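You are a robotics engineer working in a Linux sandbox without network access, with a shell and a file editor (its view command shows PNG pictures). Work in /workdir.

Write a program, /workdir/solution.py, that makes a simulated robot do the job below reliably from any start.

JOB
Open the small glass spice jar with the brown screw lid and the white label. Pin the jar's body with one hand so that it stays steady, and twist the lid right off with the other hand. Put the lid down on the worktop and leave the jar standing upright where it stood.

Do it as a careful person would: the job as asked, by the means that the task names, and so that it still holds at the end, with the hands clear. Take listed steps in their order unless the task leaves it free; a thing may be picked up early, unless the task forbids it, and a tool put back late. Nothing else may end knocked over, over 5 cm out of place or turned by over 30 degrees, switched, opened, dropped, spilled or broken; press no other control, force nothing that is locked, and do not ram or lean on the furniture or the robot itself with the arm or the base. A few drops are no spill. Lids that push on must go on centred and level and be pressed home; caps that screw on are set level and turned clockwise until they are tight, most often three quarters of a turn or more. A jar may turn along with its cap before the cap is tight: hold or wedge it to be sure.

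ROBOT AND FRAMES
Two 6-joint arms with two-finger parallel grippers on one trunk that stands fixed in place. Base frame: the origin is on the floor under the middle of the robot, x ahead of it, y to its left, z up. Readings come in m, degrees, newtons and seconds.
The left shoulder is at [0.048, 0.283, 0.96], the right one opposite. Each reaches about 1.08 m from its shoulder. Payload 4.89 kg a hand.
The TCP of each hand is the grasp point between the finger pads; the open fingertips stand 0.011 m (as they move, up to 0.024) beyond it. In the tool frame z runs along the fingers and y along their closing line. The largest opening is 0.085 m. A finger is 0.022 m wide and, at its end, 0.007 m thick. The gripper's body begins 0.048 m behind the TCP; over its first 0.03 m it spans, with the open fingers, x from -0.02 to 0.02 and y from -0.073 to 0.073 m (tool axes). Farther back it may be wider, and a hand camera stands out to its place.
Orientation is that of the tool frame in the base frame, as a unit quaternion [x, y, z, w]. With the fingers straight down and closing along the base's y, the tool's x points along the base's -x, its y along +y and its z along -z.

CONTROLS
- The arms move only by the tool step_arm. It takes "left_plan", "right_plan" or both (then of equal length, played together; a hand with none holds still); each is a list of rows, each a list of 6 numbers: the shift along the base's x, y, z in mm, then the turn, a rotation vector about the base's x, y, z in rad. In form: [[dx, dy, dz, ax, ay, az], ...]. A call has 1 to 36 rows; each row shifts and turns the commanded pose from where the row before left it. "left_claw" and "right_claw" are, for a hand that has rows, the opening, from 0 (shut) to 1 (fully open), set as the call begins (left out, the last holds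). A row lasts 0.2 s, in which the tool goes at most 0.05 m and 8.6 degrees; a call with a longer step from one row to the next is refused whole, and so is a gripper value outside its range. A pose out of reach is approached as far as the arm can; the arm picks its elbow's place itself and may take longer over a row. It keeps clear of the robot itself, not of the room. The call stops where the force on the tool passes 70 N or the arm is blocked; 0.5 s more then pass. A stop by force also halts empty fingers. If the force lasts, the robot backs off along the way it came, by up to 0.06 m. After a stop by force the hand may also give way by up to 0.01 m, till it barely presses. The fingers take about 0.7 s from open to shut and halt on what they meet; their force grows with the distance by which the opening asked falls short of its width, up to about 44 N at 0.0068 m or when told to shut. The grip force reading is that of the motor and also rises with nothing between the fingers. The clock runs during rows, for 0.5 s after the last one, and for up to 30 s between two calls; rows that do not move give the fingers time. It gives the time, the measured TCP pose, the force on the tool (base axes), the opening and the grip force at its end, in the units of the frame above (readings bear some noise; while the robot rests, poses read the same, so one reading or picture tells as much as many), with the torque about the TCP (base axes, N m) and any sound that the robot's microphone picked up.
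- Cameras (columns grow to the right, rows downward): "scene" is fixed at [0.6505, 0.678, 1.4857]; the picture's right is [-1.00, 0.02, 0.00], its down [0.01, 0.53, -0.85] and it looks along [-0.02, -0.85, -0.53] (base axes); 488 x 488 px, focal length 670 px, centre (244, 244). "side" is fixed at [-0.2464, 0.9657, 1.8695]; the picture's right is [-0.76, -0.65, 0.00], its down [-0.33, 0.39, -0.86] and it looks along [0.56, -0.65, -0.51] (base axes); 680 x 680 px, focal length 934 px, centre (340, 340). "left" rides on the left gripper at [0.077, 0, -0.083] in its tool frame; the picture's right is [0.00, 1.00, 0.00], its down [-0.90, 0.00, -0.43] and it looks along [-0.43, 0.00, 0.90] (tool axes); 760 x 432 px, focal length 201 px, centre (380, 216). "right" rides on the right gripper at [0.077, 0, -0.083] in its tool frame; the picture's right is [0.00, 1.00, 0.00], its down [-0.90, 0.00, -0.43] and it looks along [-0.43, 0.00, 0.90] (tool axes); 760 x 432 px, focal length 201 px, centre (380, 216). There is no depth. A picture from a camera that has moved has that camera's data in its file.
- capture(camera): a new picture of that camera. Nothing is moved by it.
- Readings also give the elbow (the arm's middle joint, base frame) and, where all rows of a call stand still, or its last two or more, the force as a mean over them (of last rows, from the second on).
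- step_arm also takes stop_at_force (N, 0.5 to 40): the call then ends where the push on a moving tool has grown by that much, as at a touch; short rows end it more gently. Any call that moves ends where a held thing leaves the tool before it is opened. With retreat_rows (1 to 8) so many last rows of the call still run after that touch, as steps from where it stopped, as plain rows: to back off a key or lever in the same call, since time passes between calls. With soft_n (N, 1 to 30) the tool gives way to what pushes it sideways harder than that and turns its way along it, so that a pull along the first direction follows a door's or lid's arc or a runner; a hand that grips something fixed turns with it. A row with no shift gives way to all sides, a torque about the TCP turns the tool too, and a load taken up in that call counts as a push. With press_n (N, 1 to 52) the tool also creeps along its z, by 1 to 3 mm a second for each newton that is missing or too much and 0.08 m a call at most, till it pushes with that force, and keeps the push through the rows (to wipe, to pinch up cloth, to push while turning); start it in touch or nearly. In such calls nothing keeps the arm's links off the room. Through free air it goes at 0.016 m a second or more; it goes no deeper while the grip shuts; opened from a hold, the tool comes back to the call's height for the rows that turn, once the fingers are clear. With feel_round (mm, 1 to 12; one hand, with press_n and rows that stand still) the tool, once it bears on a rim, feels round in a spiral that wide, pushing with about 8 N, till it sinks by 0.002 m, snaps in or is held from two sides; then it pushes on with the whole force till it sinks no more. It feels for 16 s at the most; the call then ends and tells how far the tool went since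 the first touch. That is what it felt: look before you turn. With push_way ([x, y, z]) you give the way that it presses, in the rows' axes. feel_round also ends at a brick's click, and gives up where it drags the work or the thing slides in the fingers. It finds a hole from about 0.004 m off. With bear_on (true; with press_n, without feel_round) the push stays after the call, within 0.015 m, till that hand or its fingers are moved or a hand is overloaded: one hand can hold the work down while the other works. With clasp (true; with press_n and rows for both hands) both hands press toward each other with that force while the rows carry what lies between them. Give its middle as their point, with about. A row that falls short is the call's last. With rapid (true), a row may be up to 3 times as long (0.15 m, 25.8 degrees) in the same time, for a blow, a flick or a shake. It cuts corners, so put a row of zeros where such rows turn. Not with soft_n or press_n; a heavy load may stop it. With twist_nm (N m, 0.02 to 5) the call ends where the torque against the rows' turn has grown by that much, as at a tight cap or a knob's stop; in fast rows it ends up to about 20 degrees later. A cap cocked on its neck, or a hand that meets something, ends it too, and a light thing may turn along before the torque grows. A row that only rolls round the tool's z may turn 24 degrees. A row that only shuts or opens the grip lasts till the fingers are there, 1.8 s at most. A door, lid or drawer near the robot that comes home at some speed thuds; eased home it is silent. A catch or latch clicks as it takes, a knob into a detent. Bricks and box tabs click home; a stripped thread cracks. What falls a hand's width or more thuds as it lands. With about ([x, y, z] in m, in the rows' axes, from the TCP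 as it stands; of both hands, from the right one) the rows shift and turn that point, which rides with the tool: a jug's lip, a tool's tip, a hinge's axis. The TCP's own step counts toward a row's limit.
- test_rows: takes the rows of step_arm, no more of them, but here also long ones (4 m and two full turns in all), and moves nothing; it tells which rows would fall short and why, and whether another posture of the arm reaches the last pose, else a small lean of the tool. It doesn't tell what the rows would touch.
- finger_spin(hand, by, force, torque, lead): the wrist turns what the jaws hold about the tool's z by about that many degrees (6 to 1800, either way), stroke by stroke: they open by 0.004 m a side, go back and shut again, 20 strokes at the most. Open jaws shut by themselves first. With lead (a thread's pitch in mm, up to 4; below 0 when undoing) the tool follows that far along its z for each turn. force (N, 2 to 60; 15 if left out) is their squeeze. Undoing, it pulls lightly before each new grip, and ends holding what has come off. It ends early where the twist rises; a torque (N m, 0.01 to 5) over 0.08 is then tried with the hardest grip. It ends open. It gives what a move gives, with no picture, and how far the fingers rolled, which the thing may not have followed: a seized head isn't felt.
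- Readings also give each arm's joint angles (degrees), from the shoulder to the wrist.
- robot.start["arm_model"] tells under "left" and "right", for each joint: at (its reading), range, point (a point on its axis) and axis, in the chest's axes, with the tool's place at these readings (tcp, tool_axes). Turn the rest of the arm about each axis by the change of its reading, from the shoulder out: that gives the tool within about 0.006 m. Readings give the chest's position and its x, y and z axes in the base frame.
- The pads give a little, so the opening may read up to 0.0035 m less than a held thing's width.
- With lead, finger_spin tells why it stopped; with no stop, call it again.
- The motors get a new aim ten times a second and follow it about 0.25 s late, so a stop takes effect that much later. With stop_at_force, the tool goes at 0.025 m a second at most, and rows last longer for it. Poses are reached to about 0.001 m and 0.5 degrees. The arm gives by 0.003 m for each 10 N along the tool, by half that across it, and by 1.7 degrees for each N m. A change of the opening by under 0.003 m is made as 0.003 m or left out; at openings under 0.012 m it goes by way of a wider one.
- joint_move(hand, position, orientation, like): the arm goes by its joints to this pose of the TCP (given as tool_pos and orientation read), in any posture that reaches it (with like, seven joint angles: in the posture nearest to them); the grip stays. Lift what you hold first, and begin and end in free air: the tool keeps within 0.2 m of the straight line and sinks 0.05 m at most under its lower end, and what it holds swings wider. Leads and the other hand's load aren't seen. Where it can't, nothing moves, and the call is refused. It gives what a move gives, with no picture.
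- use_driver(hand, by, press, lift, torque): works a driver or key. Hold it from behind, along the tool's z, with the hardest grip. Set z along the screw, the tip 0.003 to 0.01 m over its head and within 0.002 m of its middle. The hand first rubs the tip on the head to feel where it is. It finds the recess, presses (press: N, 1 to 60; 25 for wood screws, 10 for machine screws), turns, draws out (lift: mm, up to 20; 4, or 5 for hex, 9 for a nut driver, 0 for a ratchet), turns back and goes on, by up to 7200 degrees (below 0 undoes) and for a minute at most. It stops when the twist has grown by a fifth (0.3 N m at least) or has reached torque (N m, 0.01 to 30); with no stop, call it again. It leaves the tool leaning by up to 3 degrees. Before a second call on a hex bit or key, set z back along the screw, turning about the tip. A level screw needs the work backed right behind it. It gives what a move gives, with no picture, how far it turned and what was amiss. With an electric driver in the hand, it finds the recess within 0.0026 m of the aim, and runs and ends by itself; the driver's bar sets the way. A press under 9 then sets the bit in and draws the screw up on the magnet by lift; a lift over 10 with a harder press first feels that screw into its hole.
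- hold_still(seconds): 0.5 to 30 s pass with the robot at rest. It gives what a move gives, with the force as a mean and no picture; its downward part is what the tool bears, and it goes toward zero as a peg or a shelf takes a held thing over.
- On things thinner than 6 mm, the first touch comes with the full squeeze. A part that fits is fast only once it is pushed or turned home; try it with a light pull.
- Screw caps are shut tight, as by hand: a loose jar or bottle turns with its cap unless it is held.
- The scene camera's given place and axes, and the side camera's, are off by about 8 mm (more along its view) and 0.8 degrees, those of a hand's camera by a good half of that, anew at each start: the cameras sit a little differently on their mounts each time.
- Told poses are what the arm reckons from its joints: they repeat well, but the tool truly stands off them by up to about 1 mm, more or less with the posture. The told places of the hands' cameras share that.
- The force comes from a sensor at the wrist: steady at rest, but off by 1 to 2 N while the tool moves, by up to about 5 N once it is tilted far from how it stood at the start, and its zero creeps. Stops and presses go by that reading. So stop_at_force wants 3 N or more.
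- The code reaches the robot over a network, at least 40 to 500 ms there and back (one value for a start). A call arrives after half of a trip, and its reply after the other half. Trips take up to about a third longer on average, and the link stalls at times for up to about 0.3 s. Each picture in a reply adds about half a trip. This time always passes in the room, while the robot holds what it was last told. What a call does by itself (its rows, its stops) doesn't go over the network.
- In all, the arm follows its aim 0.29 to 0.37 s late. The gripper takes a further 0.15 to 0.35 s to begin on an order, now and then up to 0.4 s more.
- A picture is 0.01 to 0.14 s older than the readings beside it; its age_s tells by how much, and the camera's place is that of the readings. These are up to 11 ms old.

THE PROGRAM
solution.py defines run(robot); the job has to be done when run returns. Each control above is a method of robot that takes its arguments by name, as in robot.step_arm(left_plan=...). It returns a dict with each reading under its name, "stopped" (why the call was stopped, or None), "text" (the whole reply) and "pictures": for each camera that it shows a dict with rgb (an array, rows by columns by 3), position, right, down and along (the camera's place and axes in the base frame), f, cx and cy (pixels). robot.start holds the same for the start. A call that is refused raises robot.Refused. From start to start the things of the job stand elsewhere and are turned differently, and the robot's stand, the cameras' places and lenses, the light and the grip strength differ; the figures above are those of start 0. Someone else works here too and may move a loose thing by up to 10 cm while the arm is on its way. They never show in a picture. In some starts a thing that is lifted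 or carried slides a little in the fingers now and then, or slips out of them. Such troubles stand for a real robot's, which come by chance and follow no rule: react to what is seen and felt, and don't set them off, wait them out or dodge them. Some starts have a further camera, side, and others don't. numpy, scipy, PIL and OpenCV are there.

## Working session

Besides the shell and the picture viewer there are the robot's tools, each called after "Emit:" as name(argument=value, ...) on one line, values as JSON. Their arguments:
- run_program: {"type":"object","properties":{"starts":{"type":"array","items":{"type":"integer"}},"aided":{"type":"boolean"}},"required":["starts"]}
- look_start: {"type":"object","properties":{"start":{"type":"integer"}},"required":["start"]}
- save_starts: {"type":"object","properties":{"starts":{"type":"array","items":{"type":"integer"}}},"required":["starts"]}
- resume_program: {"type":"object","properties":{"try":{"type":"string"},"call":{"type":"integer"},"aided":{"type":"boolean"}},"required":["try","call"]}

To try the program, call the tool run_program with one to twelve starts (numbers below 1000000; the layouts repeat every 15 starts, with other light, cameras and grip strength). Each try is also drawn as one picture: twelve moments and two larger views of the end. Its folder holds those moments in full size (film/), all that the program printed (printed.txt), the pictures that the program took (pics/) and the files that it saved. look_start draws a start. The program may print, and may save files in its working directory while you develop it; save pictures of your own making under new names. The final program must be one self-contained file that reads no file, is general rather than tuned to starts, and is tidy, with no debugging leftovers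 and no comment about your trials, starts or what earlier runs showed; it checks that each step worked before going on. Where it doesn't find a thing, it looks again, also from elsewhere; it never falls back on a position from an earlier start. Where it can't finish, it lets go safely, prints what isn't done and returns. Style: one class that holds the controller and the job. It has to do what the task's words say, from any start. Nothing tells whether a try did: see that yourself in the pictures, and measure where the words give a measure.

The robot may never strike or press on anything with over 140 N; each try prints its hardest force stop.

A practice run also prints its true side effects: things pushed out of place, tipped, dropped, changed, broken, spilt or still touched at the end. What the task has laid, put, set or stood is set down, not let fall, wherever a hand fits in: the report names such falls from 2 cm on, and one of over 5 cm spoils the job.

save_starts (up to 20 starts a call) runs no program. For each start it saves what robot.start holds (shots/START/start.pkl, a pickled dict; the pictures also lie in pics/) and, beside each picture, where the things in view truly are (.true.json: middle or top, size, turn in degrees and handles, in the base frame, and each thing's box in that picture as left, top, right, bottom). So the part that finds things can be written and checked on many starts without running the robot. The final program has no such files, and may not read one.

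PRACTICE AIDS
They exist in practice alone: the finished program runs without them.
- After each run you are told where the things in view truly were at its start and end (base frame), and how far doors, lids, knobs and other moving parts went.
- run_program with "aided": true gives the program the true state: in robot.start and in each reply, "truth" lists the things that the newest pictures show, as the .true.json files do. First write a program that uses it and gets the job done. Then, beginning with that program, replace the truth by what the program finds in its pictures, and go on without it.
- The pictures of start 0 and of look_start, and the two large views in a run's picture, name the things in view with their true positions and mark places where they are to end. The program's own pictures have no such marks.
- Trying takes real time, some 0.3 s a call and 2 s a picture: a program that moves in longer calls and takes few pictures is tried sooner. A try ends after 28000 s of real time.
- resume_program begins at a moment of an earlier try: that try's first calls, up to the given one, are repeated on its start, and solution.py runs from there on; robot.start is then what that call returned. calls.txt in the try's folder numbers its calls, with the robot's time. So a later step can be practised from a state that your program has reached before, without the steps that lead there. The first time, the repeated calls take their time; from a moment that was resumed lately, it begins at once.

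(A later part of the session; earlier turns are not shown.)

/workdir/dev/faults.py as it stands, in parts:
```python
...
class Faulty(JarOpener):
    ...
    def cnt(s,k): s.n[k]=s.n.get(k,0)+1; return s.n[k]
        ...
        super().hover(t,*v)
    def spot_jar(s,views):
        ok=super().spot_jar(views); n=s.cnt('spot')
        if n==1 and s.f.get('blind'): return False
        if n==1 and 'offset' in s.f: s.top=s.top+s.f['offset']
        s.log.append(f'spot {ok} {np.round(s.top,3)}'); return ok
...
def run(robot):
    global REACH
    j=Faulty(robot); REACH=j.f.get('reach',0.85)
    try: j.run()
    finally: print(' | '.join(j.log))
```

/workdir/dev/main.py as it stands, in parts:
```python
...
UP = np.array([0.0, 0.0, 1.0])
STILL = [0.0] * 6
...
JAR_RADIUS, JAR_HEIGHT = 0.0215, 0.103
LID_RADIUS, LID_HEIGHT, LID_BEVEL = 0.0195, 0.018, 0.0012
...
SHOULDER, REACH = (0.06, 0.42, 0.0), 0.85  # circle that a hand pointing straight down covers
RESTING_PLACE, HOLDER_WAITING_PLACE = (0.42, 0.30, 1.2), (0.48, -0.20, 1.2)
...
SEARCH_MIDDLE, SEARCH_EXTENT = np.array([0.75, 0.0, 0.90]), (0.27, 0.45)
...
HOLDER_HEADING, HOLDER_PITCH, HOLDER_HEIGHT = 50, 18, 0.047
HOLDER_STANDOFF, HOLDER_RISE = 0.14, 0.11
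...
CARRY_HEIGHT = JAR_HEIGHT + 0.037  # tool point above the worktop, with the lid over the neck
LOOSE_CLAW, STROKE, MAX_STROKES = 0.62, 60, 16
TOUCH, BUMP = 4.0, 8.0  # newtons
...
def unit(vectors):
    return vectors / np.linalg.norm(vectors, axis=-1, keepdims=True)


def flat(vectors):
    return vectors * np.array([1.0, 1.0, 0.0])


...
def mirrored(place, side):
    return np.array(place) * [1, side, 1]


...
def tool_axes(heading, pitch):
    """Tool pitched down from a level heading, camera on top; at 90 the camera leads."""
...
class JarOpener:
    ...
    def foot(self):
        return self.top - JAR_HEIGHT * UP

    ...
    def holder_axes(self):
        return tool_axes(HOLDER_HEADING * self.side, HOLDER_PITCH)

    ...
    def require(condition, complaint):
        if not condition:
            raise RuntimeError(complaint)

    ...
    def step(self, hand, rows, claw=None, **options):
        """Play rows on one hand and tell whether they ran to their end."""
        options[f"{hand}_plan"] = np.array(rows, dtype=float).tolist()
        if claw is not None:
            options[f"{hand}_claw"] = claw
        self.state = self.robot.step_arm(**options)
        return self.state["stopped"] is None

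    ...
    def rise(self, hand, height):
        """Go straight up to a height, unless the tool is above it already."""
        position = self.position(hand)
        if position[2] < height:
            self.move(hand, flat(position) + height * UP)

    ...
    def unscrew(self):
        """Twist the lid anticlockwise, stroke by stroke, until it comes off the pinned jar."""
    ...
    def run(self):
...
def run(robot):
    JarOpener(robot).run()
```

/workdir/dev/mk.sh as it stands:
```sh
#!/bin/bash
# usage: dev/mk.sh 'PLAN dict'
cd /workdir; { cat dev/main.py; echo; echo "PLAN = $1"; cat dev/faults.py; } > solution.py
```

```bash
cd /workdir; cp dev/main.py solution.py; wc -l solution.py; sed -n '1,200p' solution.py
```

```text
679 solution.py
"""Open the spice jar: one hand pins it, the other twists the lid off and puts it down.

Lengths are in metres and angles in degrees, in the base frame, unless stated otherwise.
"""

from itertools import combinations

import cv2
import numpy as np
from scipy import ndimage
from scipy.optimize import least_squares
from scipy.spatial.transform import Rotation

UP = np.array([0.0, 0.0, 1.0])
STILL = [0.0] * 6
STEPS = ("pinning the jar", "twisting the lid off", "putting the lid down", "checking the jar")

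# The jar and its lid; a band is the range of heights over which a thing looks brown.
JAR_RADIUS, JAR_HEIGHT = 0.0215, 0.103
LID_RADIUS, LID_HEIGHT, LID_BEVEL = 0.0195, 0.018, 0.0012
CLOSED_JAR_BAND, OPEN_JAR_BAND = (0.058, 0.103), (0.056, 0.074)
LID_ON_JAR_BAND, LOOSE_LID_BAND = (0.089, 0.107), (0.0, 0.018)

# The robot. Sideways values hold for the left hand twisting and are mirrored for the right.
SIDES = {"left": 1, "right": -1}
SHOULDER, REACH = (0.06, 0.42, 0.0), 0.85  # circle that a hand pointing straight down covers
RESTING_PLACE, HOLDER_WAITING_PLACE = (0.42, 0.30, 1.2), (0.48, -0.20, 1.2)
CAMERA_UP_POSTURE = [0, 0, 0, 100, 0, -50, -20]
FINGERTIP = 0.023  # from the tool point to the fingertips while they hold the lid

# Looking. A viewpoint is the hand's heading, its lean and its distance from the target.
SEARCH_MIDDLE, SEARCH_EXTENT = np.array([0.75, 0.0, 0.90]), (0.27, 0.45)
SURVEY_PLACES = ((0.55, 0.15, 1.25), (0.62, 0.35, 1.25))
LOW_VIEWPOINT, WATCHPOINT = (180, 35, 0.13), (50, 10, 0.05)
VIEWPOINTS = (LOW_VIEWPOINT, (180, 10, 0.05), (115, 25, 0.10), (50, 35, 0.08))
MIN_MATCH, CLEAR_MATCH, MIN_OUTLINE, MAX_MISFIT = 0.5, 0.7, 0.45, 35.0

# Handling.
HOLDER_HEADING, HOLDER_PITCH, HOLDER_HEIGHT = 50, 18, 0.047
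HOLDER_STANDOFF, HOLDER_RISE = 0.14, 0.11
LID_GRIP = FINGERTIP - LID_HEIGHT + 0.0005  # tool point above the top of the lid
CARRY_HEIGHT = JAR_HEIGHT + 0.037  # tool point above the worktop, with the lid over the neck
LOOSE_CLAW, STROKE, MAX_STROKES = 0.62, 60, 16
TOUCH, BUMP = 4.0, 8.0  # newtons
COMPLIANCE = 0.2  # millimetres that the two arms give sideways for each newton


def unit(vectors):
    return vectors / np.linalg.norm(vectors, axis=-1, keepdims=True)


def flat(vectors):
    return vectors * np.array([1.0, 1.0, 0.0])


def ramp(value, zero, one):
    return np.clip((value - zero) / (one - zero), 0.0, 1.0)


def mirrored(place, side):
    return np.array(place) * [1, side, 1]


def grid(middle, extent, pitch):
    """A level grid of points that reaches `extent` from its middle along x and y."""
    xs, ys = (np.arange(-half, half + pitch / 2, pitch) for half in extent)
    return middle + np.stack(np.meshgrid(xs, ys, [0.0], indexing="ij"), axis=-1)[:, :, 0]


def tool_axes(heading, pitch):
    """Tool pitched down from a level heading, camera on top; at 90 the camera leads."""
    heading, pitch = np.radians([heading, pitch])
    ahead = np.array([np.cos(heading), np.sin(heading), 0.0])
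    x = ahead * np.sin(pitch) + UP * np.cos(pitch)
    z = ahead * np.cos(pitch) - UP * np.sin(pitch)
    return np.column_stack([x, np.cross(z, x), z])


class JarOpener:
    """Controller and job. The `holder` hand pins the jar, the `turner` hand takes the lid."""

    def __init__(self, robot):
        self.robot = robot
        self.state = robot.start
        self.turner = self.holder = None
        self.side = 0
        self.mount = np.zeros(6)  # shift and turn of the turner's camera on its mount
        self.top = None  # middle of the lid's top on the closed jar
        self.lid_grip = None  # where the turner takes the lid on the jar
        self.spot = None  # where on the worktop the lid is to go
        self.drawn_in = np.zeros(3)  # how far the jar was slid to get it within reach
        self.carrying = False
        self.steps_done = 0

    @property
    def foot(self):
        return self.top - JAR_HEIGHT * UP

    @property
    def holder_axes(self):
        return tool_axes(HOLDER_HEADING * self.side, HOLDER_PITCH)

    @property
    def has_lid(self):
        return self.grips(self.turner, LID_RADIUS)

    @staticmethod
    def require(condition, complaint):
        if not condition:
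            raise RuntimeError(complaint)

    # ----- Moving -----

    def position(self, hand):
        return np.array(self.state[f"{hand}_tool_pos"])

    def force(self, hand):
        return np.array(self.state[f"{hand}_ft_force"])

    def grips(self, hand, radius):
        return abs(self.state[f"{hand}_gripper_width"] - 2 * radius) < 0.006

    def from_shoulder(self, points):
        return flat(points - mirrored(SHOULDER, self.side))

    def step(self, hand, rows, claw=None, **options):
        """Play rows on one hand and tell whether they ran to their end."""
        options[f"{hand}_plan"] = np.array(rows, dtype=float).tolist()
        if claw is not None:
            options[f"{hand}_claw"] = claw
        self.state = self.robot.step_arm(**options)
        return self.state["stopped"] is None

    def move(self, hand, position, axes=None, pace=0.04, **options):
        """Go straight to a pose, `pace` a row, and tell whether the tool got there."""
        shift, turn = position - self.position(hand), np.zeros(3)
        if axes is not None:
            now = Rotation.from_quat(self.state[f"{hand}_orientation"])
            turn = (Rotation.from_matrix(axes) * now.inv()).as_rotvec()
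        count = max(np.linalg.norm(shift) / pace, np.degrees(np.linalg.norm(turn)) / 8)
        count = int(np.clip(np.ceil(count), 2, 34))
        rows = [np.r_[1000 * shift, turn] / count] * count + [STILL] * 2
        unstopped = self.step(hand, rows, **options)
        return unstopped and np.linalg.norm(self.position(hand) - position) < 0.004

    def rise(self, hand, height):
        """Go straight up to a height, unless the tool is above it already."""
        position = self.position(hand)
        if position[2] < height:
            self.move(hand, flat(position) + height * UP)

    def swing(self, hand, position, axes, posture):
        """Go by the joints to a pose, in the posture nearest to the one given."""
        self.state = self.robot.joint_move(
            hand=hand,
            position=position.tolist(),
            orientation=Rotation.from_matrix(axes).as_quat().tolist(),
            like=list(posture),
        )
        self.require(self.state["stopped"] is None, f"the {hand} arm was stopped on its way")

    def rest(self):
        """Bring both hands back, pointing down, and drop their roles."""
        down = tool_axes(180, 90)
        if self.holder:
            place = mirrored(RESTING_PLACE, -self.side)
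            self.swing(self.holder, place, down, self.robot.start[f"{self.holder}_joint angles"])
        self.turner = self.holder = None
        self.side = 0
        for hand, side in SIDES.items():
            arrived = self.move(hand, mirrored(RESTING_PLACE, side), down, claw=1.0)
            self.require(arrived, f"the {hand} hand did not get to its resting place")

    def take_roles(self):
        """Let the hand on the jar's side be the turner, and make the other ready to pin."""
        side = 1 if self.top[1] >= 0 else -1
        if side != self.side:
            self.rest()
            self.side = side
            self.turner, self.holder = ("left", "right")[::side]
            place = mirrored(HOLDER_WAITING_PLACE, side)
            self.swing(self.holder, place, self.holder_axes, CAMERA_UP_POSTURE)

    def hover(self, target, heading, lean, distance):
        """Point the turner at a target from above, leaning towards its shoulder."""
        hinge = np.cross(unit(self.from_shoulder(target)), UP)
        leaning = Rotation.from_rotvec(np.radians(lean) * hinge).as_matrix()
        axes = leaning @ tool_axes(heading * self.side, 90)
        self.move(self.turner, target - distance * axes[:, 2], axes, claw=1.0)
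        self.require(self.state["stopped"] is None, "the turner was stopped on its way to look")

    # ----- Seeing -----

    @staticmethod
    def make_view(picture, mount=np.zeros(6)):
        """A white-balanced picture with its camera and a map of what is as brown as the lid."""
        image = cv2.GaussianBlur(picture["rgb"].astype(np.float32), (0, 0), 0.7) + 4.0
        pixels = image[::4, ::4].reshape(-1, 3)
        pixels = pixels[pixels.max(axis=1) <= max(253, pixels.max(axis=1).min())]
        level = pixels.mean(axis=1)
```

```bash
cd /workdir; sed -n '/# ----- Finding and pinning/,$p' solution.py
```

```text
    # ----- Finding and pinning the jar -----

    def spot_jar(self, views):
        """Place the jar roughly from distant views, and tell whether they show it."""
        feet = grid(SEARCH_MIDDLE, SEARCH_EXTENT, 0.006)
        scores = [ramp(self.match(view, feet, CLOSED_JAR_BAND), 0.4, 0.8) for view in views]
        agreed = sum(ndimage.maximum_filter(score, 11) for score in scores)
        foot = self.best_of(feet, ndimage.gaussian_filter(agreed, 3) + 0.1 * sum(scores), 0.4)
        if foot is not None:
            self.top = foot + JAR_HEIGHT * UP
        return foot is not None

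    def search_jar(self):
        """Survey the worktop with both hands' cameras and the fixed ones."""
        self.rest()
        views = [self.look(name) for name in self.robot.start["pictures"] if name not in SIDES]
        for hand, side in SIDES.items():
            for place in SURVEY_PLACES:
                self.move(hand, mirrored(place, side))
                views.append(self.look(hand))
            self.move(hand, mirrored(RESTING_PLACE, side))
        self.require(self.spot_jar(views), "the jar is nowhere to be seen")

    def measure_jar(self, variation):
        """Measure the lid from all round, which also calibrates the turner's camera."""
        self.mount = np.zeros(6)
        sightings = []
        viewpoints = [(heading - variation, lean, away) for heading, lean, away in VIEWPOINTS]
        for viewpoint in viewpoints + [WATCHPOINT]:
            self.hover(self.top, *viewpoint)
            view = self.look(self.turner)
            top = self.sight_jar(view)
            if top is not None:
                self.top = top
                sightings.append((view, top))
            elif not sightings:
                return False
        for count in range(len(sightings), 3, -1):
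            fits = [self.triangulate(chosen) for chosen in combinations(sightings, count)]
            top, mount, misfit = min(fits, key=lambda fit: fit[2])
            if misfit < MAX_MISFIT:
                self.top, self.mount = top, mount
                return True
        return False

    def jar_in_place(self):
        """Look whether the jar still stands where it was measured; if not, note its new place."""
        view = self.look(self.turner)
        top = self.sight_jar(view)
        if top is None:
            return False
        ray = top - view["position"]
        top = top + ray * (self.top[2] - top[2]) / ray[2]
        if np.linalg.norm(top - self.top) < 0.005:
            return True
        self.top = top
        return False

    def pin_jar(self):
        """Come at the jar's body from the side, watching the jar, then grip it and bear down."""
        forward = unit(flat(self.holder_axes[:, 2]))
        grip = self.foot + HOLDER_HEIGHT * UP - 0.006 * forward
        standoff = grip - HOLDER_STANDOFF * forward
        if not (self.move(self.holder, standoff + HOLDER_RISE * UP) and self.jar_in_place()):
            return False
        for gap in (HOLDER_STANDOFF, 0.085, 0.04, 0.0):
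            arrived = self.move(self.holder, grip - gap * forward, stop_at_force=BUMP)
            if not (arrived and self.jar_in_place()):
                return False
        self.step(self.holder, [STILL], claw=0.0)
        self.step(self.holder, [[0, 0, -0.8, 0, 0, 0], STILL, STILL])
        return self.grips(self.holder, JAR_RADIUS) and self.jar_in_place()

    def withdraw_holder(self):
        """Open the holder, back it out level and take it up to its waiting place."""
        self.step(self.holder, [[0, 0, 0.8, 0, 0, 0], STILL])
        self.step(self.holder, [STILL], claw=1.0)
        position = self.position(self.holder)
        if position[2] < self.top[2]:
            self.move(self.holder, position - 0.08 * unit(flat(self.holder_axes[:, 2])))
            self.rise(self.holder, self.foot[2] + HOLDER_HEIGHT + HOLDER_RISE)
        self.move(self.holder, mirrored(HOLDER_WAITING_PLACE, self.side))

    def slide_jar(self, shift):
        """Slide the pinned jar over the worktop."""
        start = self.position(self.holder)
        arrived = self.move(self.holder, start + shift, pace=0.004, stop_at_force=BUMP)
        done = flat(self.position(self.holder) - start)
        self.top, self.drawn_in = self.top + done, self.drawn_in + done
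        self.require(arrived and self.grips(self.holder, JAR_RADIUS), "the jar would not slide")

    def secure_jar(self):
        """Find the jar and pin it, within the turner's reach."""
        views = [self.make_view(picture) for picture in self.robot.start["pictures"].values()]
        found = self.spot_jar(views)
        for variation in (0, 0, 15, -15, 25):
            if not found:
                self.search_jar()
            self.take_roles()
            found = self.measure_jar(variation)
            if found and self.pin_jar():
                break
            self.withdraw_holder()
        else:
            raise RuntimeError("the holder could not get hold of the jar")
        outward = self.from_shoulder(self.top)
        if np.linalg.norm(outward) > REACH:
            self.slide_jar((REACH - 0.005) * unit(outward) - outward)
            self.hover(self.top, *WATCHPOINT)
            self.require(self.jar_in_place(), "the jar did not follow the holder")

    # ----- The lid -----

    def choose_spot(self):
        """Look for a place for the lid, from higher up if the first look shows none."""
        self.spot = self.free_spot(self.look(self.turner))
        if self.spot is None:
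            self.hover(self.top, 80, 25, 0.12)
            self.spot = self.free_spot(self.look(self.turner))
        self.require(self.spot is not None, "there is no free place for the lid")

    def grip_lid(self):
        """Shut the turner on the lid and give way to what pushes it off the lid's axis."""
        before = self.force(self.turner)
        self.step(self.turner, [STILL], claw=0.0)
        self.require(self.has_lid, "the fingers missed the lid")
        push = flat(self.force(self.turner) - before)
        if np.linalg.norm(push) > 2.0:
            self.step(self.turner, [np.r_[np.clip(COMPLIANCE * push, -2, 2), 0, 0, 0], STILL])

    def lid_comes_away(self):
        """Pull lightly on the gripped lid; if it follows, lift it clear of the neck."""
        self.lid_grip = self.position(self.turner)
        self.step(self.turner, [[0, 0, 2, 0, 0, 0]] + [STILL] * 3)
        if self.position(self.turner)[2] - self.lid_grip[2] < 0.0013:
            self.step(self.turner, [[0, 0, -2, 0, 0, 0]])
            return False
        above = flat(self.lid_grip) + (self.foot[2] + CARRY_HEIGHT) * UP
        if self.move(self.turner, above, pace=0.005, stop_at_force=BUMP) or not self.has_lid:
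            return True
        self.move(self.turner, self.lid_grip, pace=0.002, stop_at_force=BUMP)
        return False

    def unscrew(self):
        """Twist the lid anticlockwise, stroke by stroke, until it comes off the pinned jar."""
        axes = tool_axes(HOLDER_HEADING * self.side - STROKE / 2, 90)
        arrived = self.move(self.turner, self.lid_grip + 0.027 * UP, axes)
        self.require(arrived, "the lid is out of reach")
        arrived = self.move(
            self.turner, self.lid_grip, pace=0.005, claw=LOOSE_CLAW, stop_at_force=BUMP
        )
        self.require(arrived, "the fingers did not get round the lid")
        turn = [[0, 0, 0.16, 0, 0, np.radians(STROKE / 4)]] * 4  # rises with the thread
        back = [[0, 0, 0, 0, 0, -np.radians(STROKE / 3)]] * 3
        self.grip_lid()
        for stroke in range(MAX_STROKES):
            if self.lid_comes_away():
                return
            if stroke:
                self.step(self.turner, [STILL], claw=LOOSE_CLAW)
                self.require(self.step(self.turner, back + [STILL]), "the wrist was blocked")
                self.grip_lid()
            self.require(self.step(self.turner, turn + [STILL] * 2), "the twist was blocked")
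            self.require(self.grips(self.holder, JAR_RADIUS), "the holder lost the jar")
        raise RuntimeError("the lid does not come off")

    def beside_jar(self, point):
        """Tool axes for reaching down to a point near the jar, the camera away from the jar."""
        away = point - self.foot
        return tool_axes(np.degrees(np.arctan2(away[1], away[0])), 90)

    def put_down_lid(self):
        """Carry the lid to its spot and lower it until it touches; False if it is lost."""
        self.carrying = True
        axes = self.beside_jar(self.spot)
        resting = self.spot + (LID_HEIGHT + LID_GRIP) * UP
        for place in (self.spot + CARRY_HEIGHT * UP, resting + 0.03 * UP):
            if self.has_lid:
                arrived = self.move(self.turner, place, axes)
                self.require(arrived or not self.has_lid, "the way to the lid's place is blocked")
        for _ in range(2):  # a touch that comes well above the worktop is felt for once more
            if self.has_lid and self.position(self.turner)[2] > resting[2] + 0.012:
                self.move(self.turner, resting - 0.01 * UP, pace=0.002, stop_at_force=TOUCH)
                self.require(self.state["stopped"], "there is no worktop under the lid")
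        set_down = self.has_lid
        self.step(self.turner, [STILL], claw=0.7)
        self.carrying = False
        self.rise(self.turner, self.top[2] + 0.06)
        return set_down

    def remove_lid(self):
        """Take the lid from the jar to its spot; False if it slips from the fingers on the way."""
        self.lid_grip = self.top + LID_GRIP * UP
        for _ in range(3):
            self.unscrew()
            self.steps_done = 2
            if self.put_down_lid():
                return True
            self.hover(self.top, *LOW_VIEWPOINT)
            if not self.jar_shows(self.look(self.turner), LID_ON_JAR_BAND):
                return False
            self.steps_done = 1
            self.hover(self.top, *WATCHPOINT)
        raise RuntimeError("the lid keeps slipping back onto the jar")

    def look_for_lid(self, middle, extent, distance):
        """The foot of the loose lid around a point, or None; glare can hide it from one side."""
        for heading in (180, 90):
            self.hover(middle, heading, 20, distance)
            foot = self.sight_loose_lid(self.look(self.turner), middle, extent)
            if foot is not None:
                return foot
        return None

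    def find_lid(self):
        """The foot of the loose lid, looked for at its spot first and then all around."""
        foot = self.look_for_lid(self.spot, 0.03, 0.15)
        if foot is None:
            foot = self.look_for_lid(self.spot, 0.35, 0.2)
        self.require(foot is not None, "the lid is nowhere to be seen")
        return foot

    def pick_up_lid(self, foot):
        """Take up a lid that lies loose, and tell whether the fingers have it."""
        foot = self.look_for_lid(foot, 0.04, 0.15)
        if foot is None:
            return False
        if not self.move(self.turner, foot + CARRY_HEIGHT * UP, self.beside_jar(foot)):
            return False
        grip = foot + (FINGERTIP + 0.005) * UP
        self.move(self.turner, grip, pace=0.005, claw=0.75, stop_at_force=TOUCH)
        self.step(self.turner, [STILL], claw=0.0)
        self.rise(self.turner, self.foot[2] + CARRY_HEIGHT)
        return self.has_lid

    def settle_lid(self, set_down):
        """See that the lid lies on its spot, fetching it there if it slipped from the fingers."""
        for _ in range(4):
            foot = self.find_lid()
            if set_down and np.linalg.norm(foot - self.spot) < 0.03:
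                return
            set_down = self.pick_up_lid(foot) and self.put_down_lid()
        raise RuntimeError("the lid could not be brought to its place")

    # ----- The job -----

    def release_jar(self):
        """Leave the jar where it stood and take the holder away."""
        if self.drawn_in.any():
            self.slide_jar(-self.drawn_in)
            self.drawn_in = np.zeros(3)
        self.withdraw_holder()

    def check_jar(self):
        """See that the jar stands upright in its place, with nothing on its neck."""
        for viewpoint in (LOW_VIEWPOINT, (90, 30, 0.12)):
            self.hover(self.top, *viewpoint)
            view = self.look(self.turner)
            if self.jar_shows(view, OPEN_JAR_BAND) and not self.jar_shows(view, LID_ON_JAR_BAND):
                return
        raise RuntimeError("the open jar is not seen standing in its place")

    def let_go(self):
        """Give up safely: lower a lid that is in the air, open both hands and move them away."""
        if self.carrying:
            low = flat(self.position(self.turner)) + (self.foot[2] + LID_HEIGHT) * UP
            self.move(self.turner, low, pace=0.004, stop_at_force=TOUCH)
        self.step(self.turner, [STILL], claw=0.7)
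        self.rise(self.turner, self.top[2] + 0.08)
        self.withdraw_holder()

    def do_job(self):
        self.secure_jar()
        self.steps_done = 1
        self.choose_spot()
        set_down = self.remove_lid()
        self.release_jar()
        self.settle_lid(set_down)
        self.steps_done = 3
        self.check_jar()

    def run(self):
        try:
            self.do_job()
            print("Done: the lid lies on the worktop and the open jar stands in its place.")
        except (RuntimeError, self.robot.Refused) as trouble:
            print(f"Stopped, as {trouble}. Not done: {', '.join(STEPS[self.steps_done:])}.")
            try:
                if self.turner:
                    self.let_go()
            except (RuntimeError, self.robot.Refused) as further_trouble:
                print(f"The hands could not be cleared, as {further_trouble}.")


def run(robot):
    JarOpener(robot).run()
```

```bash
cd /workdir; python3 - <<'EOF'
s=open('dev/main.py').read()
def rep(a,b):
    global s
    assert s.count(a)==1,(s.count(a),a)
    s=s.replace(a,b)
rep('''        pixels = pixels[pixels.max(axis=1) <= max(253, pixels.max(axis=1).min())]
''','''        pixels = pixels[pixels.max(axis=1) < 253]  # blown-out pixels have lost their colour
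''')
rep('''    def move(self, hand, position''','''    def open_hand(self, hand, claw):
        self.step(hand, [STILL], claw=claw)
        width = self.state[f"{hand}_gripper_width"]
        self.require(width > 2 * JAR_RADIUS + 0.004, f"the {hand} hand does not open")

    def move(self, hand, position''')
rep('''        self.step(self.holder, [STILL], claw=1.0)
        position = self.position(self.holder)
        if position[2] < self.top[2]:
            self.move(self.holder, position - 0.08 * unit(flat(self.holder_axes[:, 2])))
            self.rise(self.holder, self.foot[2] + HOLDER_HEIGHT + HOLDER_RISE)
        self.move(self.holder, mirrored(HOLDER_WAITING_PLACE, self.side))
''','''        self.open_hand(self.holder, 1.0)
        position = self.position(self.holder)
        if position[2] < self.top[2]:
            clear = position - 0.08 * unit(flat(self.holder_axes[:, 2]))
            self.require(self.move(self.holder, clear), "the holder cannot back out")
            self.rise(self.holder, self.foot[2] + HOLDER_HEIGHT + HOLDER_RISE)
        self.move(self.holder, mirrored(HOLDER_WAITING_PLACE, self.side))
        self.require(self.state["stopped"] is None, "the holder was stopped on its way back")
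''')
rep('''                self.step(self.turner, [STILL], claw=LOOSE_CLAW)
''','''                self.open_hand(self.turner, LOOSE_CLAW)
''')
rep('''        set_down = self.has_lid
        self.step(self.turner, [STILL], claw=0.7)
''','''        set_down = self.has_lid
        self.open_hand(self.turner, RELEASE_CLAW)
''')
rep('''        self.step(self.turner, [STILL], claw=0.7)
        self.rise(self.turner, self.top[2] + 0.08)''','''        self.step(self.turner, [STILL], claw=RELEASE_CLAW)
        self.rise(self.turner, self.top[2] + 0.08)''')
rep('''pace=0.005, claw=0.75, stop''','''pace=0.005, claw=RELEASE_CLAW, stop''')
rep('''LOOSE_CLAW, STROKE, MAX_STROKES = 0.62, 60, 16
''','''LOOSE_CLAW, RELEASE_CLAW = 0.62, 0.7
STROKE, MAX_STROKES = 60, 16
''')
rep('''    def run(self):
        try:''','''    def run(self):
        troubles = (RuntimeError, ValueError, self.robot.Refused)
        try:''')
rep("except (RuntimeError, self.robot.Refused) as trouble:","except troubles as trouble:")
rep("except (RuntimeError, self.robot.Refused) as further_trouble:","except troubles as further_trouble:")
open('dev/main.py','w').write(s)
f=open('dev/faults.py').read()
f=f.replace("    j=Faulty(robot); REACH=j.f.get('reach',0.85)\n","    j=Faulty(robot); REACH=j.f.get('reach',0.85); SEARCH_MIDDLE[2]=j.f.get('z',0.90)\n")
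open('dev/faults.py','w').write(f)
EOF
awk 'length>100{print FILENAME": "FNR": "length}' dev/main.py
dev/mk.sh '{1:dict(z=0.85),5:dict(z=0.96),11:dict(abort=0.05),14:dict(reach=0.77),7:dict(drop=0.6)}'; python3 -c "import solution"
```

```text
(no output)
```

Emit:
run_program(starts=[31,35,41,44,37], aided=true)

```text
start 31: the program ran to its end; ended at 185 s after 96 calls; force stops 0; side effects: none; picture: runs/013_start31/film.png
truly, at the start (base frame, m): spice jar middle [0.712, 0.123, 0.96], turned 141.0 degrees; lid middle [0.712, 0.123, 1.004], turned 142.0 degrees
truly, at the end (base frame, m): spice jar middle [0.713, 0.123, 0.96], turned 141.0 degrees; lid middle [0.71, 0.241, 0.919], turned 93.0 degrees; spoon rest middle [0.887, 0.015, 0.917], turned -89.0 degrees; wooden spoon middle [0.887, 0.005, 0.922], turned -89.0 degrees
truly, parts that move: left pan cupboard door turns from 0 (shut) to 108 (open) degrees: 0 at the start, 0 to 0 on the way, 0 at the end
Done: the lid lies on the worktop and the open jar stands in its place.
{'z': 0.85} | spot True [0.69  0.09  0.953] | meas left False [0.69  0.09  0.953] | spot True [0.75  0.174 0.953] | meas left True [0.7117 0.1225 1.0131] | STOP row 17 (left hand): the force on the tool changed z=0.9343 F=[0.6 0.2 0.9] w=0.0388 | put True | lid [0.708 0.238 0.91 ] true [[0.71, 0.241, 0.919]]

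start 35: the program ran to its end; ended at 148 s after 74 calls; force stops 0; side effects: none; picture: runs/013_start35/film.png
truly, at the start (base frame, m): spice jar middle [0.777, 0.076, 0.96], turned 152.0 degrees; lid middle [0.777, 0.076, 1.004], turned 152.0 degrees; wooden spoon middle [0.886, -0.095, 0.922], turned -89.0 degrees; spoon rest middle [0.886, -0.085, 0.917], turned -89.0 degrees
truly, at the end (base frame, m): spice jar middle [0.778, 0.076, 0.96], turned 153.0 degrees; lid middle [0.775, 0.194, 0.919], turned 102.0 degrees; spoon rest middle [0.886, -0.085, 0.917], turned -89.0 degrees; wooden spoon middle [0.886, -0.095, 0.922], turned -89.0 degrees; cheese bowl middle [0.95, 0.36, 0.946], turned -90.0 degrees; mixing bowl middle [1.111, 0.08, 0.966], turned -90.0 degrees
Done: the lid lies on the worktop and the open jar stands in its place.
{'z': 0.96} | spot True [0.744 0.09  1.063] | meas left True [0.7766 0.0746 1.012 ] | STOP row 18 (left hand): the force on the tool changed z=0.9339 F=[ 0.3 -0.3  2. ] w=0.0392 | put True | lid [0.773 0.191 0.909] true [[0.775, 0.194, 0.919]]

start 41: the program ran to its end; ended at 131 s after 69 calls; force stops 0; side effects: none; picture: runs/013_start41/film.png
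truly, at the start (base frame, m): spice jar middle [0.713, 0.035, 0.96], turned 131.0 degrees; lid middle [0.713, 0.035, 1.004], turned 131.0 degrees
truly, at the end (base frame, m): spice jar middle [0.712, 0.036, 0.96], turned 130.0 degrees; lid middle [0.713, 0.129, 0.919], turned -66.0 degrees; spoon rest middle [0.987, 0.015, 0.917], turned -89.0 degrees; wooden spoon middle [0.987, 0.005, 0.922], turned -89.0 degrees; ramekin middle [1.03, -0.225, 0.939], turned -90.0 degrees
Stopped, as test abort. Not done: putting the lid down, checking the jar.
{'abort': 0.05} | spot True [0.708 0.042 1.003] | meas left True [0.7122 0.0363 1.0161] | STOP row 7 (left hand): the force on the tool changed  z=1.0368 F=[ 0.4 -0.2  1.9] w=0.0392

start 44: the program ran to its end; ended at 141 s after 77 calls; force stops 0; side effects: none; picture: runs/013_start44/film.png
truly, at the start (base frame, m): spice jar middle [0.835, 0.104, 0.96], turned 45.0 degrees; lid middle [0.835, 0.104, 1.004], turned 45.0 degrees
truly, at the end (base frame, m): spice jar middle [0.836, 0.104, 0.96], turned 44.0 degrees; lid middle [0.768, 0.251, 0.919], turned -6.0 degrees; spoon rest middle [0.937, 0.015, 0.917], turned -89.0 degrees; wooden spoon middle [0.937, 0.005, 0.922], turned -89.0 degrees; mixing bowl middle [1.161, 0.18, 0.966], turned -90.0 degrees; cheese bowl middle [1.0, 0.46, 0.946], turned -90.0 degrees
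truly, parts that move: left pan cupboard door turns from 0 (shut) to 108 (open) degrees: 0 at the start, 0 to 0 on the way, 0 at the end
Done: the lid lies on the worktop and the open jar stands in its place.
{'reach': 0.77} | spot True [0.834 0.096 1.003] | meas left True [0.8346 0.1038 1.0116] | STOP row 19 (left hand): the force on the tool changed z=0.9324 F=[ 0.1 -0.3  0.5] w=0.0387 | put True | lid [0.766 0.253 0.909] true [[0.768, 0.251, 0.919]]

start 37: the program ran to its end; ended at 172 s after 93 calls; force stops 0; side effects: none; picture: runs/013_start37/film.png
truly, at the start (base frame, m): spice jar middle [0.707, 0.084, 0.96], turned -101.0 degrees; lid middle [0.707, 0.084, 1.004], turned -101.0 degrees
truly, at the end (base frame, m): spice jar middle [0.707, 0.084, 0.96], turned -101.0 degrees; lid middle [0.704, 0.205, 0.919], turned -172.0 degrees; spoon rest middle [0.937, -0.035, 0.917], turned -89.0 degrees; wooden spoon middle [0.937, -0.045, 0.922], turned -89.0 degrees
truly, parts that move: left pan cupboard door turns from 0 (shut) to 108 (open) degrees: 0 at the start, 0 to 0 on the way, 0 at the end
Done: the lid lies on the worktop and the open jar stands in its place.
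{'drop': 0.6} | spot True [0.714 0.078 1.003] | meas left True [0.7061 0.0841 1.0121] | put False | lid [0.686 0.158 0.909] true [[0.689, 0.158, 0.919]] | pick True | STOP row 15 (left hand): the force on the tool changed z=0.9372 F=[0.2 0.  0.8] w=0.0389 | put True | lid [0.702 0.206 0.909] true [[0.704, 0.205, 0.919]]
```

```bash
cd /workdir; python3 - <<'EOF'
s=open('dev/main.py').read()
def rep(a,b):
    global s
    assert s.count(a)==1,(s.count(a),a)
    s=s.replace(a,b)
rep('''        """Give up safely: lower a lid that is in the air, open both hands and move them away."""
        if self.carrying:
            low = flat(self.position(self.turner)) + (self.foot[2] + LID_HEIGHT) * UP
            self.move(self.turner, low, pace=0.004, stop_at_force=TOUCH)
''','''        """Give up safely: rest a carried lid on the jar, open both hands and move them away."""
        if self.carrying and self.has_lid:
            self.rise(self.turner, self.foot[2] + CARRY_HEIGHT)
            axes = tool_axes(HOLDER_HEADING * self.side, 90)
            self.move(self.turner, self.foot + CARRY_HEIGHT * UP, axes)
            self.move(self.turner, self.top, pace=0.002, stop_at_force=TOUCH)
''')
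open('dev/main.py','w').write(s)
f=open('dev/faults.py').read()
f=f.replace('''    def spot_jar(s,views):''','''    def unscrew(s):
        if 'deep' in s.f and s.cnt('deep')==1: s.lid_grip=flat(s.lid_grip)+(1.0185-s.f['deep'])*UP+s.f.get('off',0)
        super().unscrew()
    def spot_jar(s,views):''')
open('dev/faults.py','w').write(f)
EOF
dev/mk.sh '{1:dict(deep=0.002),5:dict(deep=0.0035),6:dict(deep=0.006),11:dict(abort=0.7),7:dict(deep=-0.005),2:dict(deep=0.0,off=np.array([0.003,-0.003,0]))}'; python3 -c "import solution"
```

```text
(no output)
```

Emit:
run_program(starts=[31,35,36,41,37,32], aided=true)

```text
start 31: the program ran to its end; ended at 145 s after 74 calls; force stops 0; side effects: none; picture: runs/014_start31/film.png
truly, at the start (base frame, m): spice jar middle [0.712, 0.123, 0.96], turned 141.0 degrees; lid middle [0.712, 0.123, 1.004], turned 142.0 degrees
truly, at the end (base frame, m): spice jar middle [0.713, 0.122, 0.96], turned 142.0 degrees; lid middle [0.712, 0.243, 0.919], turned 92.0 degrees; spoon rest middle [0.887, 0.015, 0.917], turned -89.0 degrees; wooden spoon middle [0.887, 0.005, 0.922], turned -89.0 degrees
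truly, parts that move: left pan cupboard door turns from 0 (shut) to 108 (open) degrees: 0 at the start, 0 to 0 on the way, 0 at the end
Done: the lid lies on the worktop and the open jar stands in its place.
{'deep': 0.002} | spot True [0.72  0.126 1.003] | meas left True [0.712  0.1227 1.0141] | STOP row 20 (left hand): the force on the tool changed z=0.9327 F=[0.9 0.2 1. ] w=0.0388 | put True | lid [0.71  0.241 0.911] true [[0.712, 0.243, 0.919]]

start 35: the program ran to its end; ended at 145 s after 73 calls; force stops 0; side effects: none; picture: runs/014_start35/film.png
truly, at the start (base frame, m): spice jar middle [0.777, 0.076, 0.96], turned 152.0 degrees; lid middle [0.777, 0.076, 1.004], turned 152.0 degrees; wooden spoon middle [0.886, -0.095, 0.922], turned -89.0 degrees; spoon rest middle [0.886, -0.085, 0.917], turned -89.0 degrees
truly, at the end (base frame, m): spice jar middle [0.778, 0.076, 0.96], turned 153.0 degrees; lid middle [0.777, 0.195, 0.919], turned 101.0 degrees; spoon rest middle [0.886, -0.085, 0.917], turned -89.0 degrees; wooden spoon middle [0.886, -0.095, 0.922], turned -89.0 degrees; cheese bowl middle [0.95, 0.36, 0.946], turned -90.0 degrees; mixing bowl middle [1.111, 0.08, 0.966], turned -90.0 degrees
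Done: the lid lies on the worktop and the open jar stands in its place.
{'deep': 0.0035} | spot True [0.786 0.072 1.003] | meas left True [0.7766 0.0751 1.0129] | STOP row 18 (left hand): the force on the tool changed z=0.9327 F=[ 1.  -0.3  2. ] w=0.0392 | put True | lid [0.775 0.193 0.91 ] true [[0.777, 0.195, 0.919]]

start 36: the program ran to its end; ended at 134 s after 74 calls; force stops 0; side effects: none; picture: runs/014_start36/film.png
truly, at the start (base frame, m): spice jar middle [0.703, 0.025, 0.96], turned -139.0 degrees; lid middle [0.703, 0.025, 1.004], turned -139.0 degrees
truly, at the end (base frame, m): spice jar middle [0.705, 0.023, 0.96], turned -141.0 degrees; lid middle [0.703, 0.141, 0.919], turned 169.0 degrees; spoon rest middle [0.936, -0.035, 0.917], turned -89.0 degrees; wooden spoon middle [0.937, -0.045, 0.922], turned -89.0 degrees
truly, parts that move: left pan cupboard door turns from 0 (shut) to 108 (open) degrees: 0 at the start, 0 to 0 on the way, 0 at the end
Done: the lid lies on the worktop and the open jar stands in its place.
{'deep': 0.006} | spot True [0.714 0.012 1.003] | meas left True [0.7042 0.0234 1.0127] | STOP row 17 (left hand): the force on the tool changed z=0.9326 F=[-0.5  0.5  0. ] w=0.0384 | put True | lid [0.704 0.139 0.91 ] true [[0.703, 0.141, 0.919]]

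start 41: the program ran to its end; ended at 133 s after 69 calls; force stops 0; side effects: none; picture: runs/014_start41/film.png
truly, at the start (base frame, m): spice jar middle [0.713, 0.035, 0.96], turned 131.0 degrees; lid middle [0.713, 0.035, 1.004], turned 131.0 degrees
truly, at the end (base frame, m): spice jar middle [0.713, 0.035, 0.96], turned 129.0 degrees; lid middle [0.713, 0.035, 1.008], turned 39.0 degrees; spoon rest middle [0.987, 0.015, 0.917], turned -89.0 degrees; wooden spoon middle [0.987, 0.005, 0.922], turned -89.0 degrees; ramekin middle [1.03, -0.225, 0.939], turned -90.0 degrees
Stopped, as test abort. Not done: putting the lid down, checking the jar.
{'abort': 0.7} | spot True [0.708 0.042 1.003] | meas left True [0.7138 0.0357 1.0135] | STOP row 17 (left hand): the force on the tool changed z=1.0227 F=[ 0.3 -0.2  0.4] w=0.0392

start 37: the program ran to its end; ended at 131 s after 73 calls; force stops 0; side effects: none; picture: runs/014_start37/film.png
truly, at the start (base frame, m): spice jar middle [0.707, 0.084, 0.96], turned -101.0 degrees; lid middle [0.707, 0.084, 1.004], turned -101.0 degrees
truly, at the end (base frame, m): spice jar middle [0.707, 0.084, 0.96], turned -101.0 degrees; lid middle [0.707, 0.205, 0.919], turned -152.0 degrees; spoon rest middle [0.937, -0.035, 0.917], turned -89.0 degrees; wooden spoon middle [0.937, -0.045, 0.922], turned -89.0 degrees
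truly, parts that move: left pan cupboard door turns from 0 (shut) to 108 (open) degrees: 0 at the start, 0 to 0 on the way, 0 at the end
Done: the lid lies on the worktop and the open jar stands in its place.
{'deep': -0.005} | spot True [0.714 0.078 1.003] | meas left True [0.7062 0.0841 1.0121] | STOP row 15 (left hand): the force on the tool changed z=0.9386 F=[0.7 0.  1.1] w=0.0392 | put True | lid [0.704 0.206 0.909] true [[0.707, 0.205, 0.919]]

start 32: the program ran to its end; ended at 174 s after 89 calls; force stops 0; side effects: none; picture: runs/014_start32/film.png
truly, at the start (base frame, m): spice jar middle [0.679, 0.09, 0.96], turned -118.0 degrees; lid middle [0.679, 0.09, 1.004], turned -118.0 degrees; cheese bowl middle [1.0, 0.46, 0.946], turned -90.0 degrees
truly, at the end (base frame, m): spice jar middle [0.681, 0.089, 0.96], turned -116.0 degrees; lid middle [0.696, 0.201, 0.919], turned -55.0 degrees; spoon rest middle [0.937, 0.015, 0.917], turned -89.0 degrees; wooden spoon middle [0.937, 0.005, 0.922], turned -89.0 degrees
truly, parts that move: left pan cupboard door turns from 0 (shut) to 108 (open) degrees: 0 at the start, 0 to 0 on the way, 0 at the end
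Done: the lid lies on the worktop and the open jar stands in its place.
{'deep': 0.0, 'off': array([ 0.003, -0.003,  0.   ])} | spot True [0.69  0.09  1.003] | meas left True [0.6807 0.0895 1.0119] | STOP row 16 (left hand): the force on the tool changed z=0.9353 F=[-0.4 -0.1  0.4] w=0.0388 | put True | lid [0.699 0.202 0.909] true [[0.696, 0.201, 0.919]]
```

```bash
cd /workdir; cp dev/main.py solution.py; python3 -c "import solution"; grep -nE "truth|open\(|pickle|PLAN|Faulty" solution.py; awk 'length>100{print FNR": "length}' solution.py
```

```text
(no output)
```

Emit:
run_program(starts=[1504,2503,3017,4011,5009,6022,7020,8011,9033,10013,11030,12025])

```text
start 1504: the program ran to its end; ended at 143 s after 73 calls; force stops 0; side effects: none; picture: runs/015_start1504/film.png
truly, at the start (base frame, m): spice jar middle [0.617, -0.048, 0.96], turned 173.0 degrees; lid middle [0.617, -0.048, 1.004], turned 173.0 degrees
truly, at the end (base frame, m): spice jar middle [0.617, -0.048, 0.96], turned 174.0 degrees; lid middle [0.635, -0.16, 0.919], turned 50.0 degrees; wooden spoon middle [0.886, -0.095, 0.922], turned -89.0 degrees; spoon rest middle [0.886, -0.085, 0.917], turned -89.0 degrees
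truly, parts that move: right pan cupboard door turns from 0 (shut) to 108 (open) degrees: 0 at the start, 0 to 0 on the way, 0 at the end
Done: the lid lies on the worktop and the open jar stands in its place.

start 2503: the program ran to its end; ended at 142 s after 74 calls; force stops 0; side effects: none; picture: runs/015_start2503/film.png
truly, at the start (base frame, m): spice jar middle [0.737, 0.091, 0.96], turned 54.0 degrees; lid middle [0.737, 0.091, 1.004], turned 54.0 degrees
truly, at the end (base frame, m): spice jar middle [0.737, 0.091, 0.96], turned 54.0 degrees; lid middle [0.735, 0.21, 0.919], turned 9.0 degrees; spoon rest middle [0.937, -0.035, 0.917], turned -89.0 degrees; wooden spoon middle [0.937, -0.045, 0.922], turned -89.0 degrees
truly, parts that move: left pan cupboard door turns from 0 (shut) to 108 (open) degrees: 0 at the start, 0 to 0 on the way, 0 at the end
Done: the lid lies on the worktop and the open jar stands in its place.

start 3017: the program ran to its end; ended at 123 s after 73 calls; force stops 0; side effects: none; picture: runs/015_start3017/film.png
truly, at the start (base frame, m): spice jar middle [0.679, 0.09, 0.96], turned -118.0 degrees; lid middle [0.679, 0.09, 1.004], turned -117.0 degrees
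truly, at the end (base frame, m): spice jar middle [0.678, 0.091, 0.96], turned -116.0 degrees; lid middle [0.692, 0.209, 0.919], turned -173.0 degrees; spoon rest middle [0.937, 0.015, 0.917], turned -89.0 degrees; wooden spoon middle [0.937, 0.005, 0.922], turned -89.0 degrees
truly, parts that move: left pan cupboard door turns from 0 (shut) to 108 (open) degrees: 0 at the start, 0 to 0 on the way, 0 at the end
Done: the lid lies on the worktop and the open jar stands in its place.

start 4011: the program ran to its end; ended at 134 s after 73 calls; force stops 0; side effects: none; picture: runs/015_start4011/film.png
truly, at the start (base frame, m): spice jar middle [0.703, 0.025, 0.96], turned -139.0 degrees; lid middle [0.703, 0.025, 1.004], turned -139.0 degrees
truly, at the end (base frame, m): spice jar middle [0.704, 0.024, 0.96], turned -140.0 degrees; lid middle [0.701, 0.141, 0.919], turned 171.0 degrees; spoon rest middle [0.937, -0.035, 0.917], turned -89.0 degrees; wooden spoon middle [0.937, -0.045, 0.922], turned -89.0 degrees
truly, parts that move: left pan cupboard door turns from 0 (shut) to 108 (open) degrees: 0 at the start, 0 to 0 on the way, 0 at the end
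Done: the lid lies on the worktop and the open jar stands in its place.

start 5009: the program ran to its end; ended at 145 s after 73 calls; force stops 0; side effects: none; picture: runs/015_start5009/film.png
truly, at the start (base frame, m): spice jar middle [0.835, 0.104, 0.96], turned 45.0 degrees; lid middle [0.835, 0.104, 1.004], turned 45.0 degrees
truly, at the end (base frame, m): spice jar middle [0.836, 0.104, 0.96], turned 44.0 degrees; lid middle [0.829, 0.23, 0.919], turned -4.0 degrees; spoon rest middle [0.937, 0.015, 0.917], turned -89.0 degrees; wooden spoon middle [0.937, 0.005, 0.922], turned -89.0 degrees; mixing bowl middle [1.161, 0.18, 0.966], turned -90.0 degrees; cheese bowl middle [1.0, 0.46, 0.946], turned -90.0 degrees
Done: the lid lies on the worktop and the open jar stands in its place.

start 6022: the program ran to its end; ended at 136 s after 74 calls; force stops 0; side effects: none; picture: runs/015_start6022/film.png
truly, at the start (base frame, m): spice jar middle [0.707, 0.084, 0.96], turned -101.0 degrees; lid middle [0.707, 0.084, 1.004], turned -101.0 degrees
truly, at the end (base frame, m): spice jar middle [0.709, 0.083, 0.96], turned -103.0 degrees; lid middle [0.708, 0.202, 0.919], turned -147.0 degrees; spoon rest middle [0.937, -0.035, 0.917], turned -89.0 degrees; wooden spoon middle [0.937, -0.045, 0.922], turned -89.0 degrees
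truly, parts that move: left pan cupboard door turns from 0 (shut) to 108 (open) degrees: 0 at the start, 0 to 0 on the way, 0 at the end
Done: the lid lies on the worktop and the open jar stands in its place.

start 7020: the program ran to its end; ended at 173 s after 98 calls; force stops 0; side effects: none; picture: runs/015_start7020/film.png
truly, at the start (base frame, m): spice jar middle [0.798, 0.097, 0.96], turned -123.0 degrees; lid middle [0.798, 0.097, 1.004], turned -123.0 degrees
truly, at the end (base frame, m): spice jar middle [0.798, 0.097, 0.96], turned -123.0 degrees; lid middle [0.799, 0.217, 0.919], turned -173.0 degrees; spoon rest middle [0.987, -0.035, 0.917], turned -89.0 degrees; wooden spoon middle [0.987, -0.045, 0.922], turned -89.0 degrees
truly, parts that move: left pan cupboard door turns from 0 (shut) to 108 (open) degrees: 0 at the start, 0 to 0 on the way, 0 at the end
Done: the lid lies on the worktop and the open jar stands in its place.

start 8011: the program ran to its end; ended at 138 s after 73 calls; force stops 0; side effects: none; picture: runs/015_start8011/film.png
truly, at the start (base frame, m): spice jar middle [0.712, 0.123, 0.96], turned 141.0 degrees; lid middle [0.712, 0.123, 1.004], turned 141.0 degrees
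truly, at the end (base frame, m): spice jar middle [0.712, 0.123, 0.96], turned 142.0 degrees; lid middle [0.697, 0.253, 0.919], turned 98.0 degrees; spoon rest middle [0.887, 0.015, 0.917], turned -89.0 degrees; wooden spoon middle [0.887, 0.005, 0.922], turned -89.0 degrees
truly, parts that move: left pan cupboard door turns from 0 (shut) to 108 (open) degrees: 0 at the start, 0 to 0 on the way, 0 at the end
Done: the lid lies on the worktop and the open jar stands in its place.

start 9033: the program ran to its end; ended at 144 s after 75 calls; force stops 0; side effects: none; picture: runs/015_start9033/film.png
truly, at the start (base frame, m): spice jar middle [0.625, 0.029, 0.96], turned -11.0 degrees; lid middle [0.625, 0.029, 1.004], turned -11.0 degrees
truly, at the end (base frame, m): spice jar middle [0.625, 0.029, 0.96], turned -11.0 degrees; lid middle [0.639, 0.146, 0.919], turned -68.0 degrees; spoon rest middle [0.887, 0.015, 0.917], turned -89.0 degrees; wooden spoon middle [0.887, 0.005, 0.922], turned -89.0 degrees
truly, parts that move: left pan cupboard door turns from 0 (shut) to 108 (open) degrees: 0 at the start, 0 to 0 on the way, 0 at the end
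Done: the lid lies on the worktop and the open jar stands in its place.

start 10013: the program ran to its end; ended at 135 s after 74 calls; force stops 0; side effects: none; picture: runs/015_start10013/film.png
truly, at the start (base frame, m): spice jar middle [0.669, 0.063, 0.96], turned 85.0 degrees; lid middle [0.669, 0.063, 1.004], turned 85.0 degrees
truly, at the end (base frame, m): spice jar middle [0.67, 0.062, 0.96], turned 85.0 degrees; lid middle [0.668, 0.18, 0.919], turned 35.0 degrees; spoon rest middle [0.887, 0.015, 0.917], turned -89.0 degrees; wooden spoon middle [0.887, 0.005, 0.922], turned -89.0 degrees
truly, parts that move: left pan cupboard door turns from 0 (shut) to 108 (open) degrees: 0 at the start, 0 to 0 on the way, 0 at the end
Done: the lid lies on the worktop and the open jar stands in its place.

start 11030: the program ran to its end; ended at 130 s after 73 calls; force stops 0; side effects: none; picture: runs/015_start11030/film.png
truly, at the start (base frame, m): spice jar middle [0.777, 0.076, 0.96], turned 152.0 degrees; lid middle [0.777, 0.076, 1.004], turned 152.0 degrees
truly, at the end (base frame, m): spice jar middle [0.777, 0.076, 0.96], turned 152.0 degrees; lid middle [0.777, 0.195, 0.919], turned 97.0 degrees; spoon rest middle [0.887, -0.085, 0.917], turned -89.0 degrees; wooden spoon middle [0.887, -0.095, 0.922], turned -89.0 degrees; cheese bowl middle [0.95, 0.36, 0.946], turned -90.0 degrees; mixing bowl middle [1.111, 0.08, 0.966], turned -90.0 degrees
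Done: the lid lies on the worktop and the open jar stands in its place.

start 12025: the program ran to its end; ended at 143 s after 74 calls; force stops 0; side effects: none; picture: runs/015_start12025/film.png
truly, at the start (base frame, m): spice jar middle [0.82, 0.07, 0.96], turned 173.0 degrees; lid middle [0.82, 0.07, 1.004], turned 173.0 degrees
truly, at the end (base frame, m): spice jar middle [0.821, 0.069, 0.96], turned 173.0 degrees; lid middle [0.822, 0.189, 0.919], turned 124.0 degrees; spoon rest middle [0.937, -0.035, 0.917], turned -89.0 degrees; wooden spoon middle [0.937, -0.045, 0.922], turned -89.0 degrees; cheese bowl middle [1.0, 0.41, 0.946], turned -90.0 degrees; mixing bowl middle [1.161, 0.13, 0.966], turned -90.0 degrees
Done: the lid lies on the worktop and the open jar stands in its place.
```

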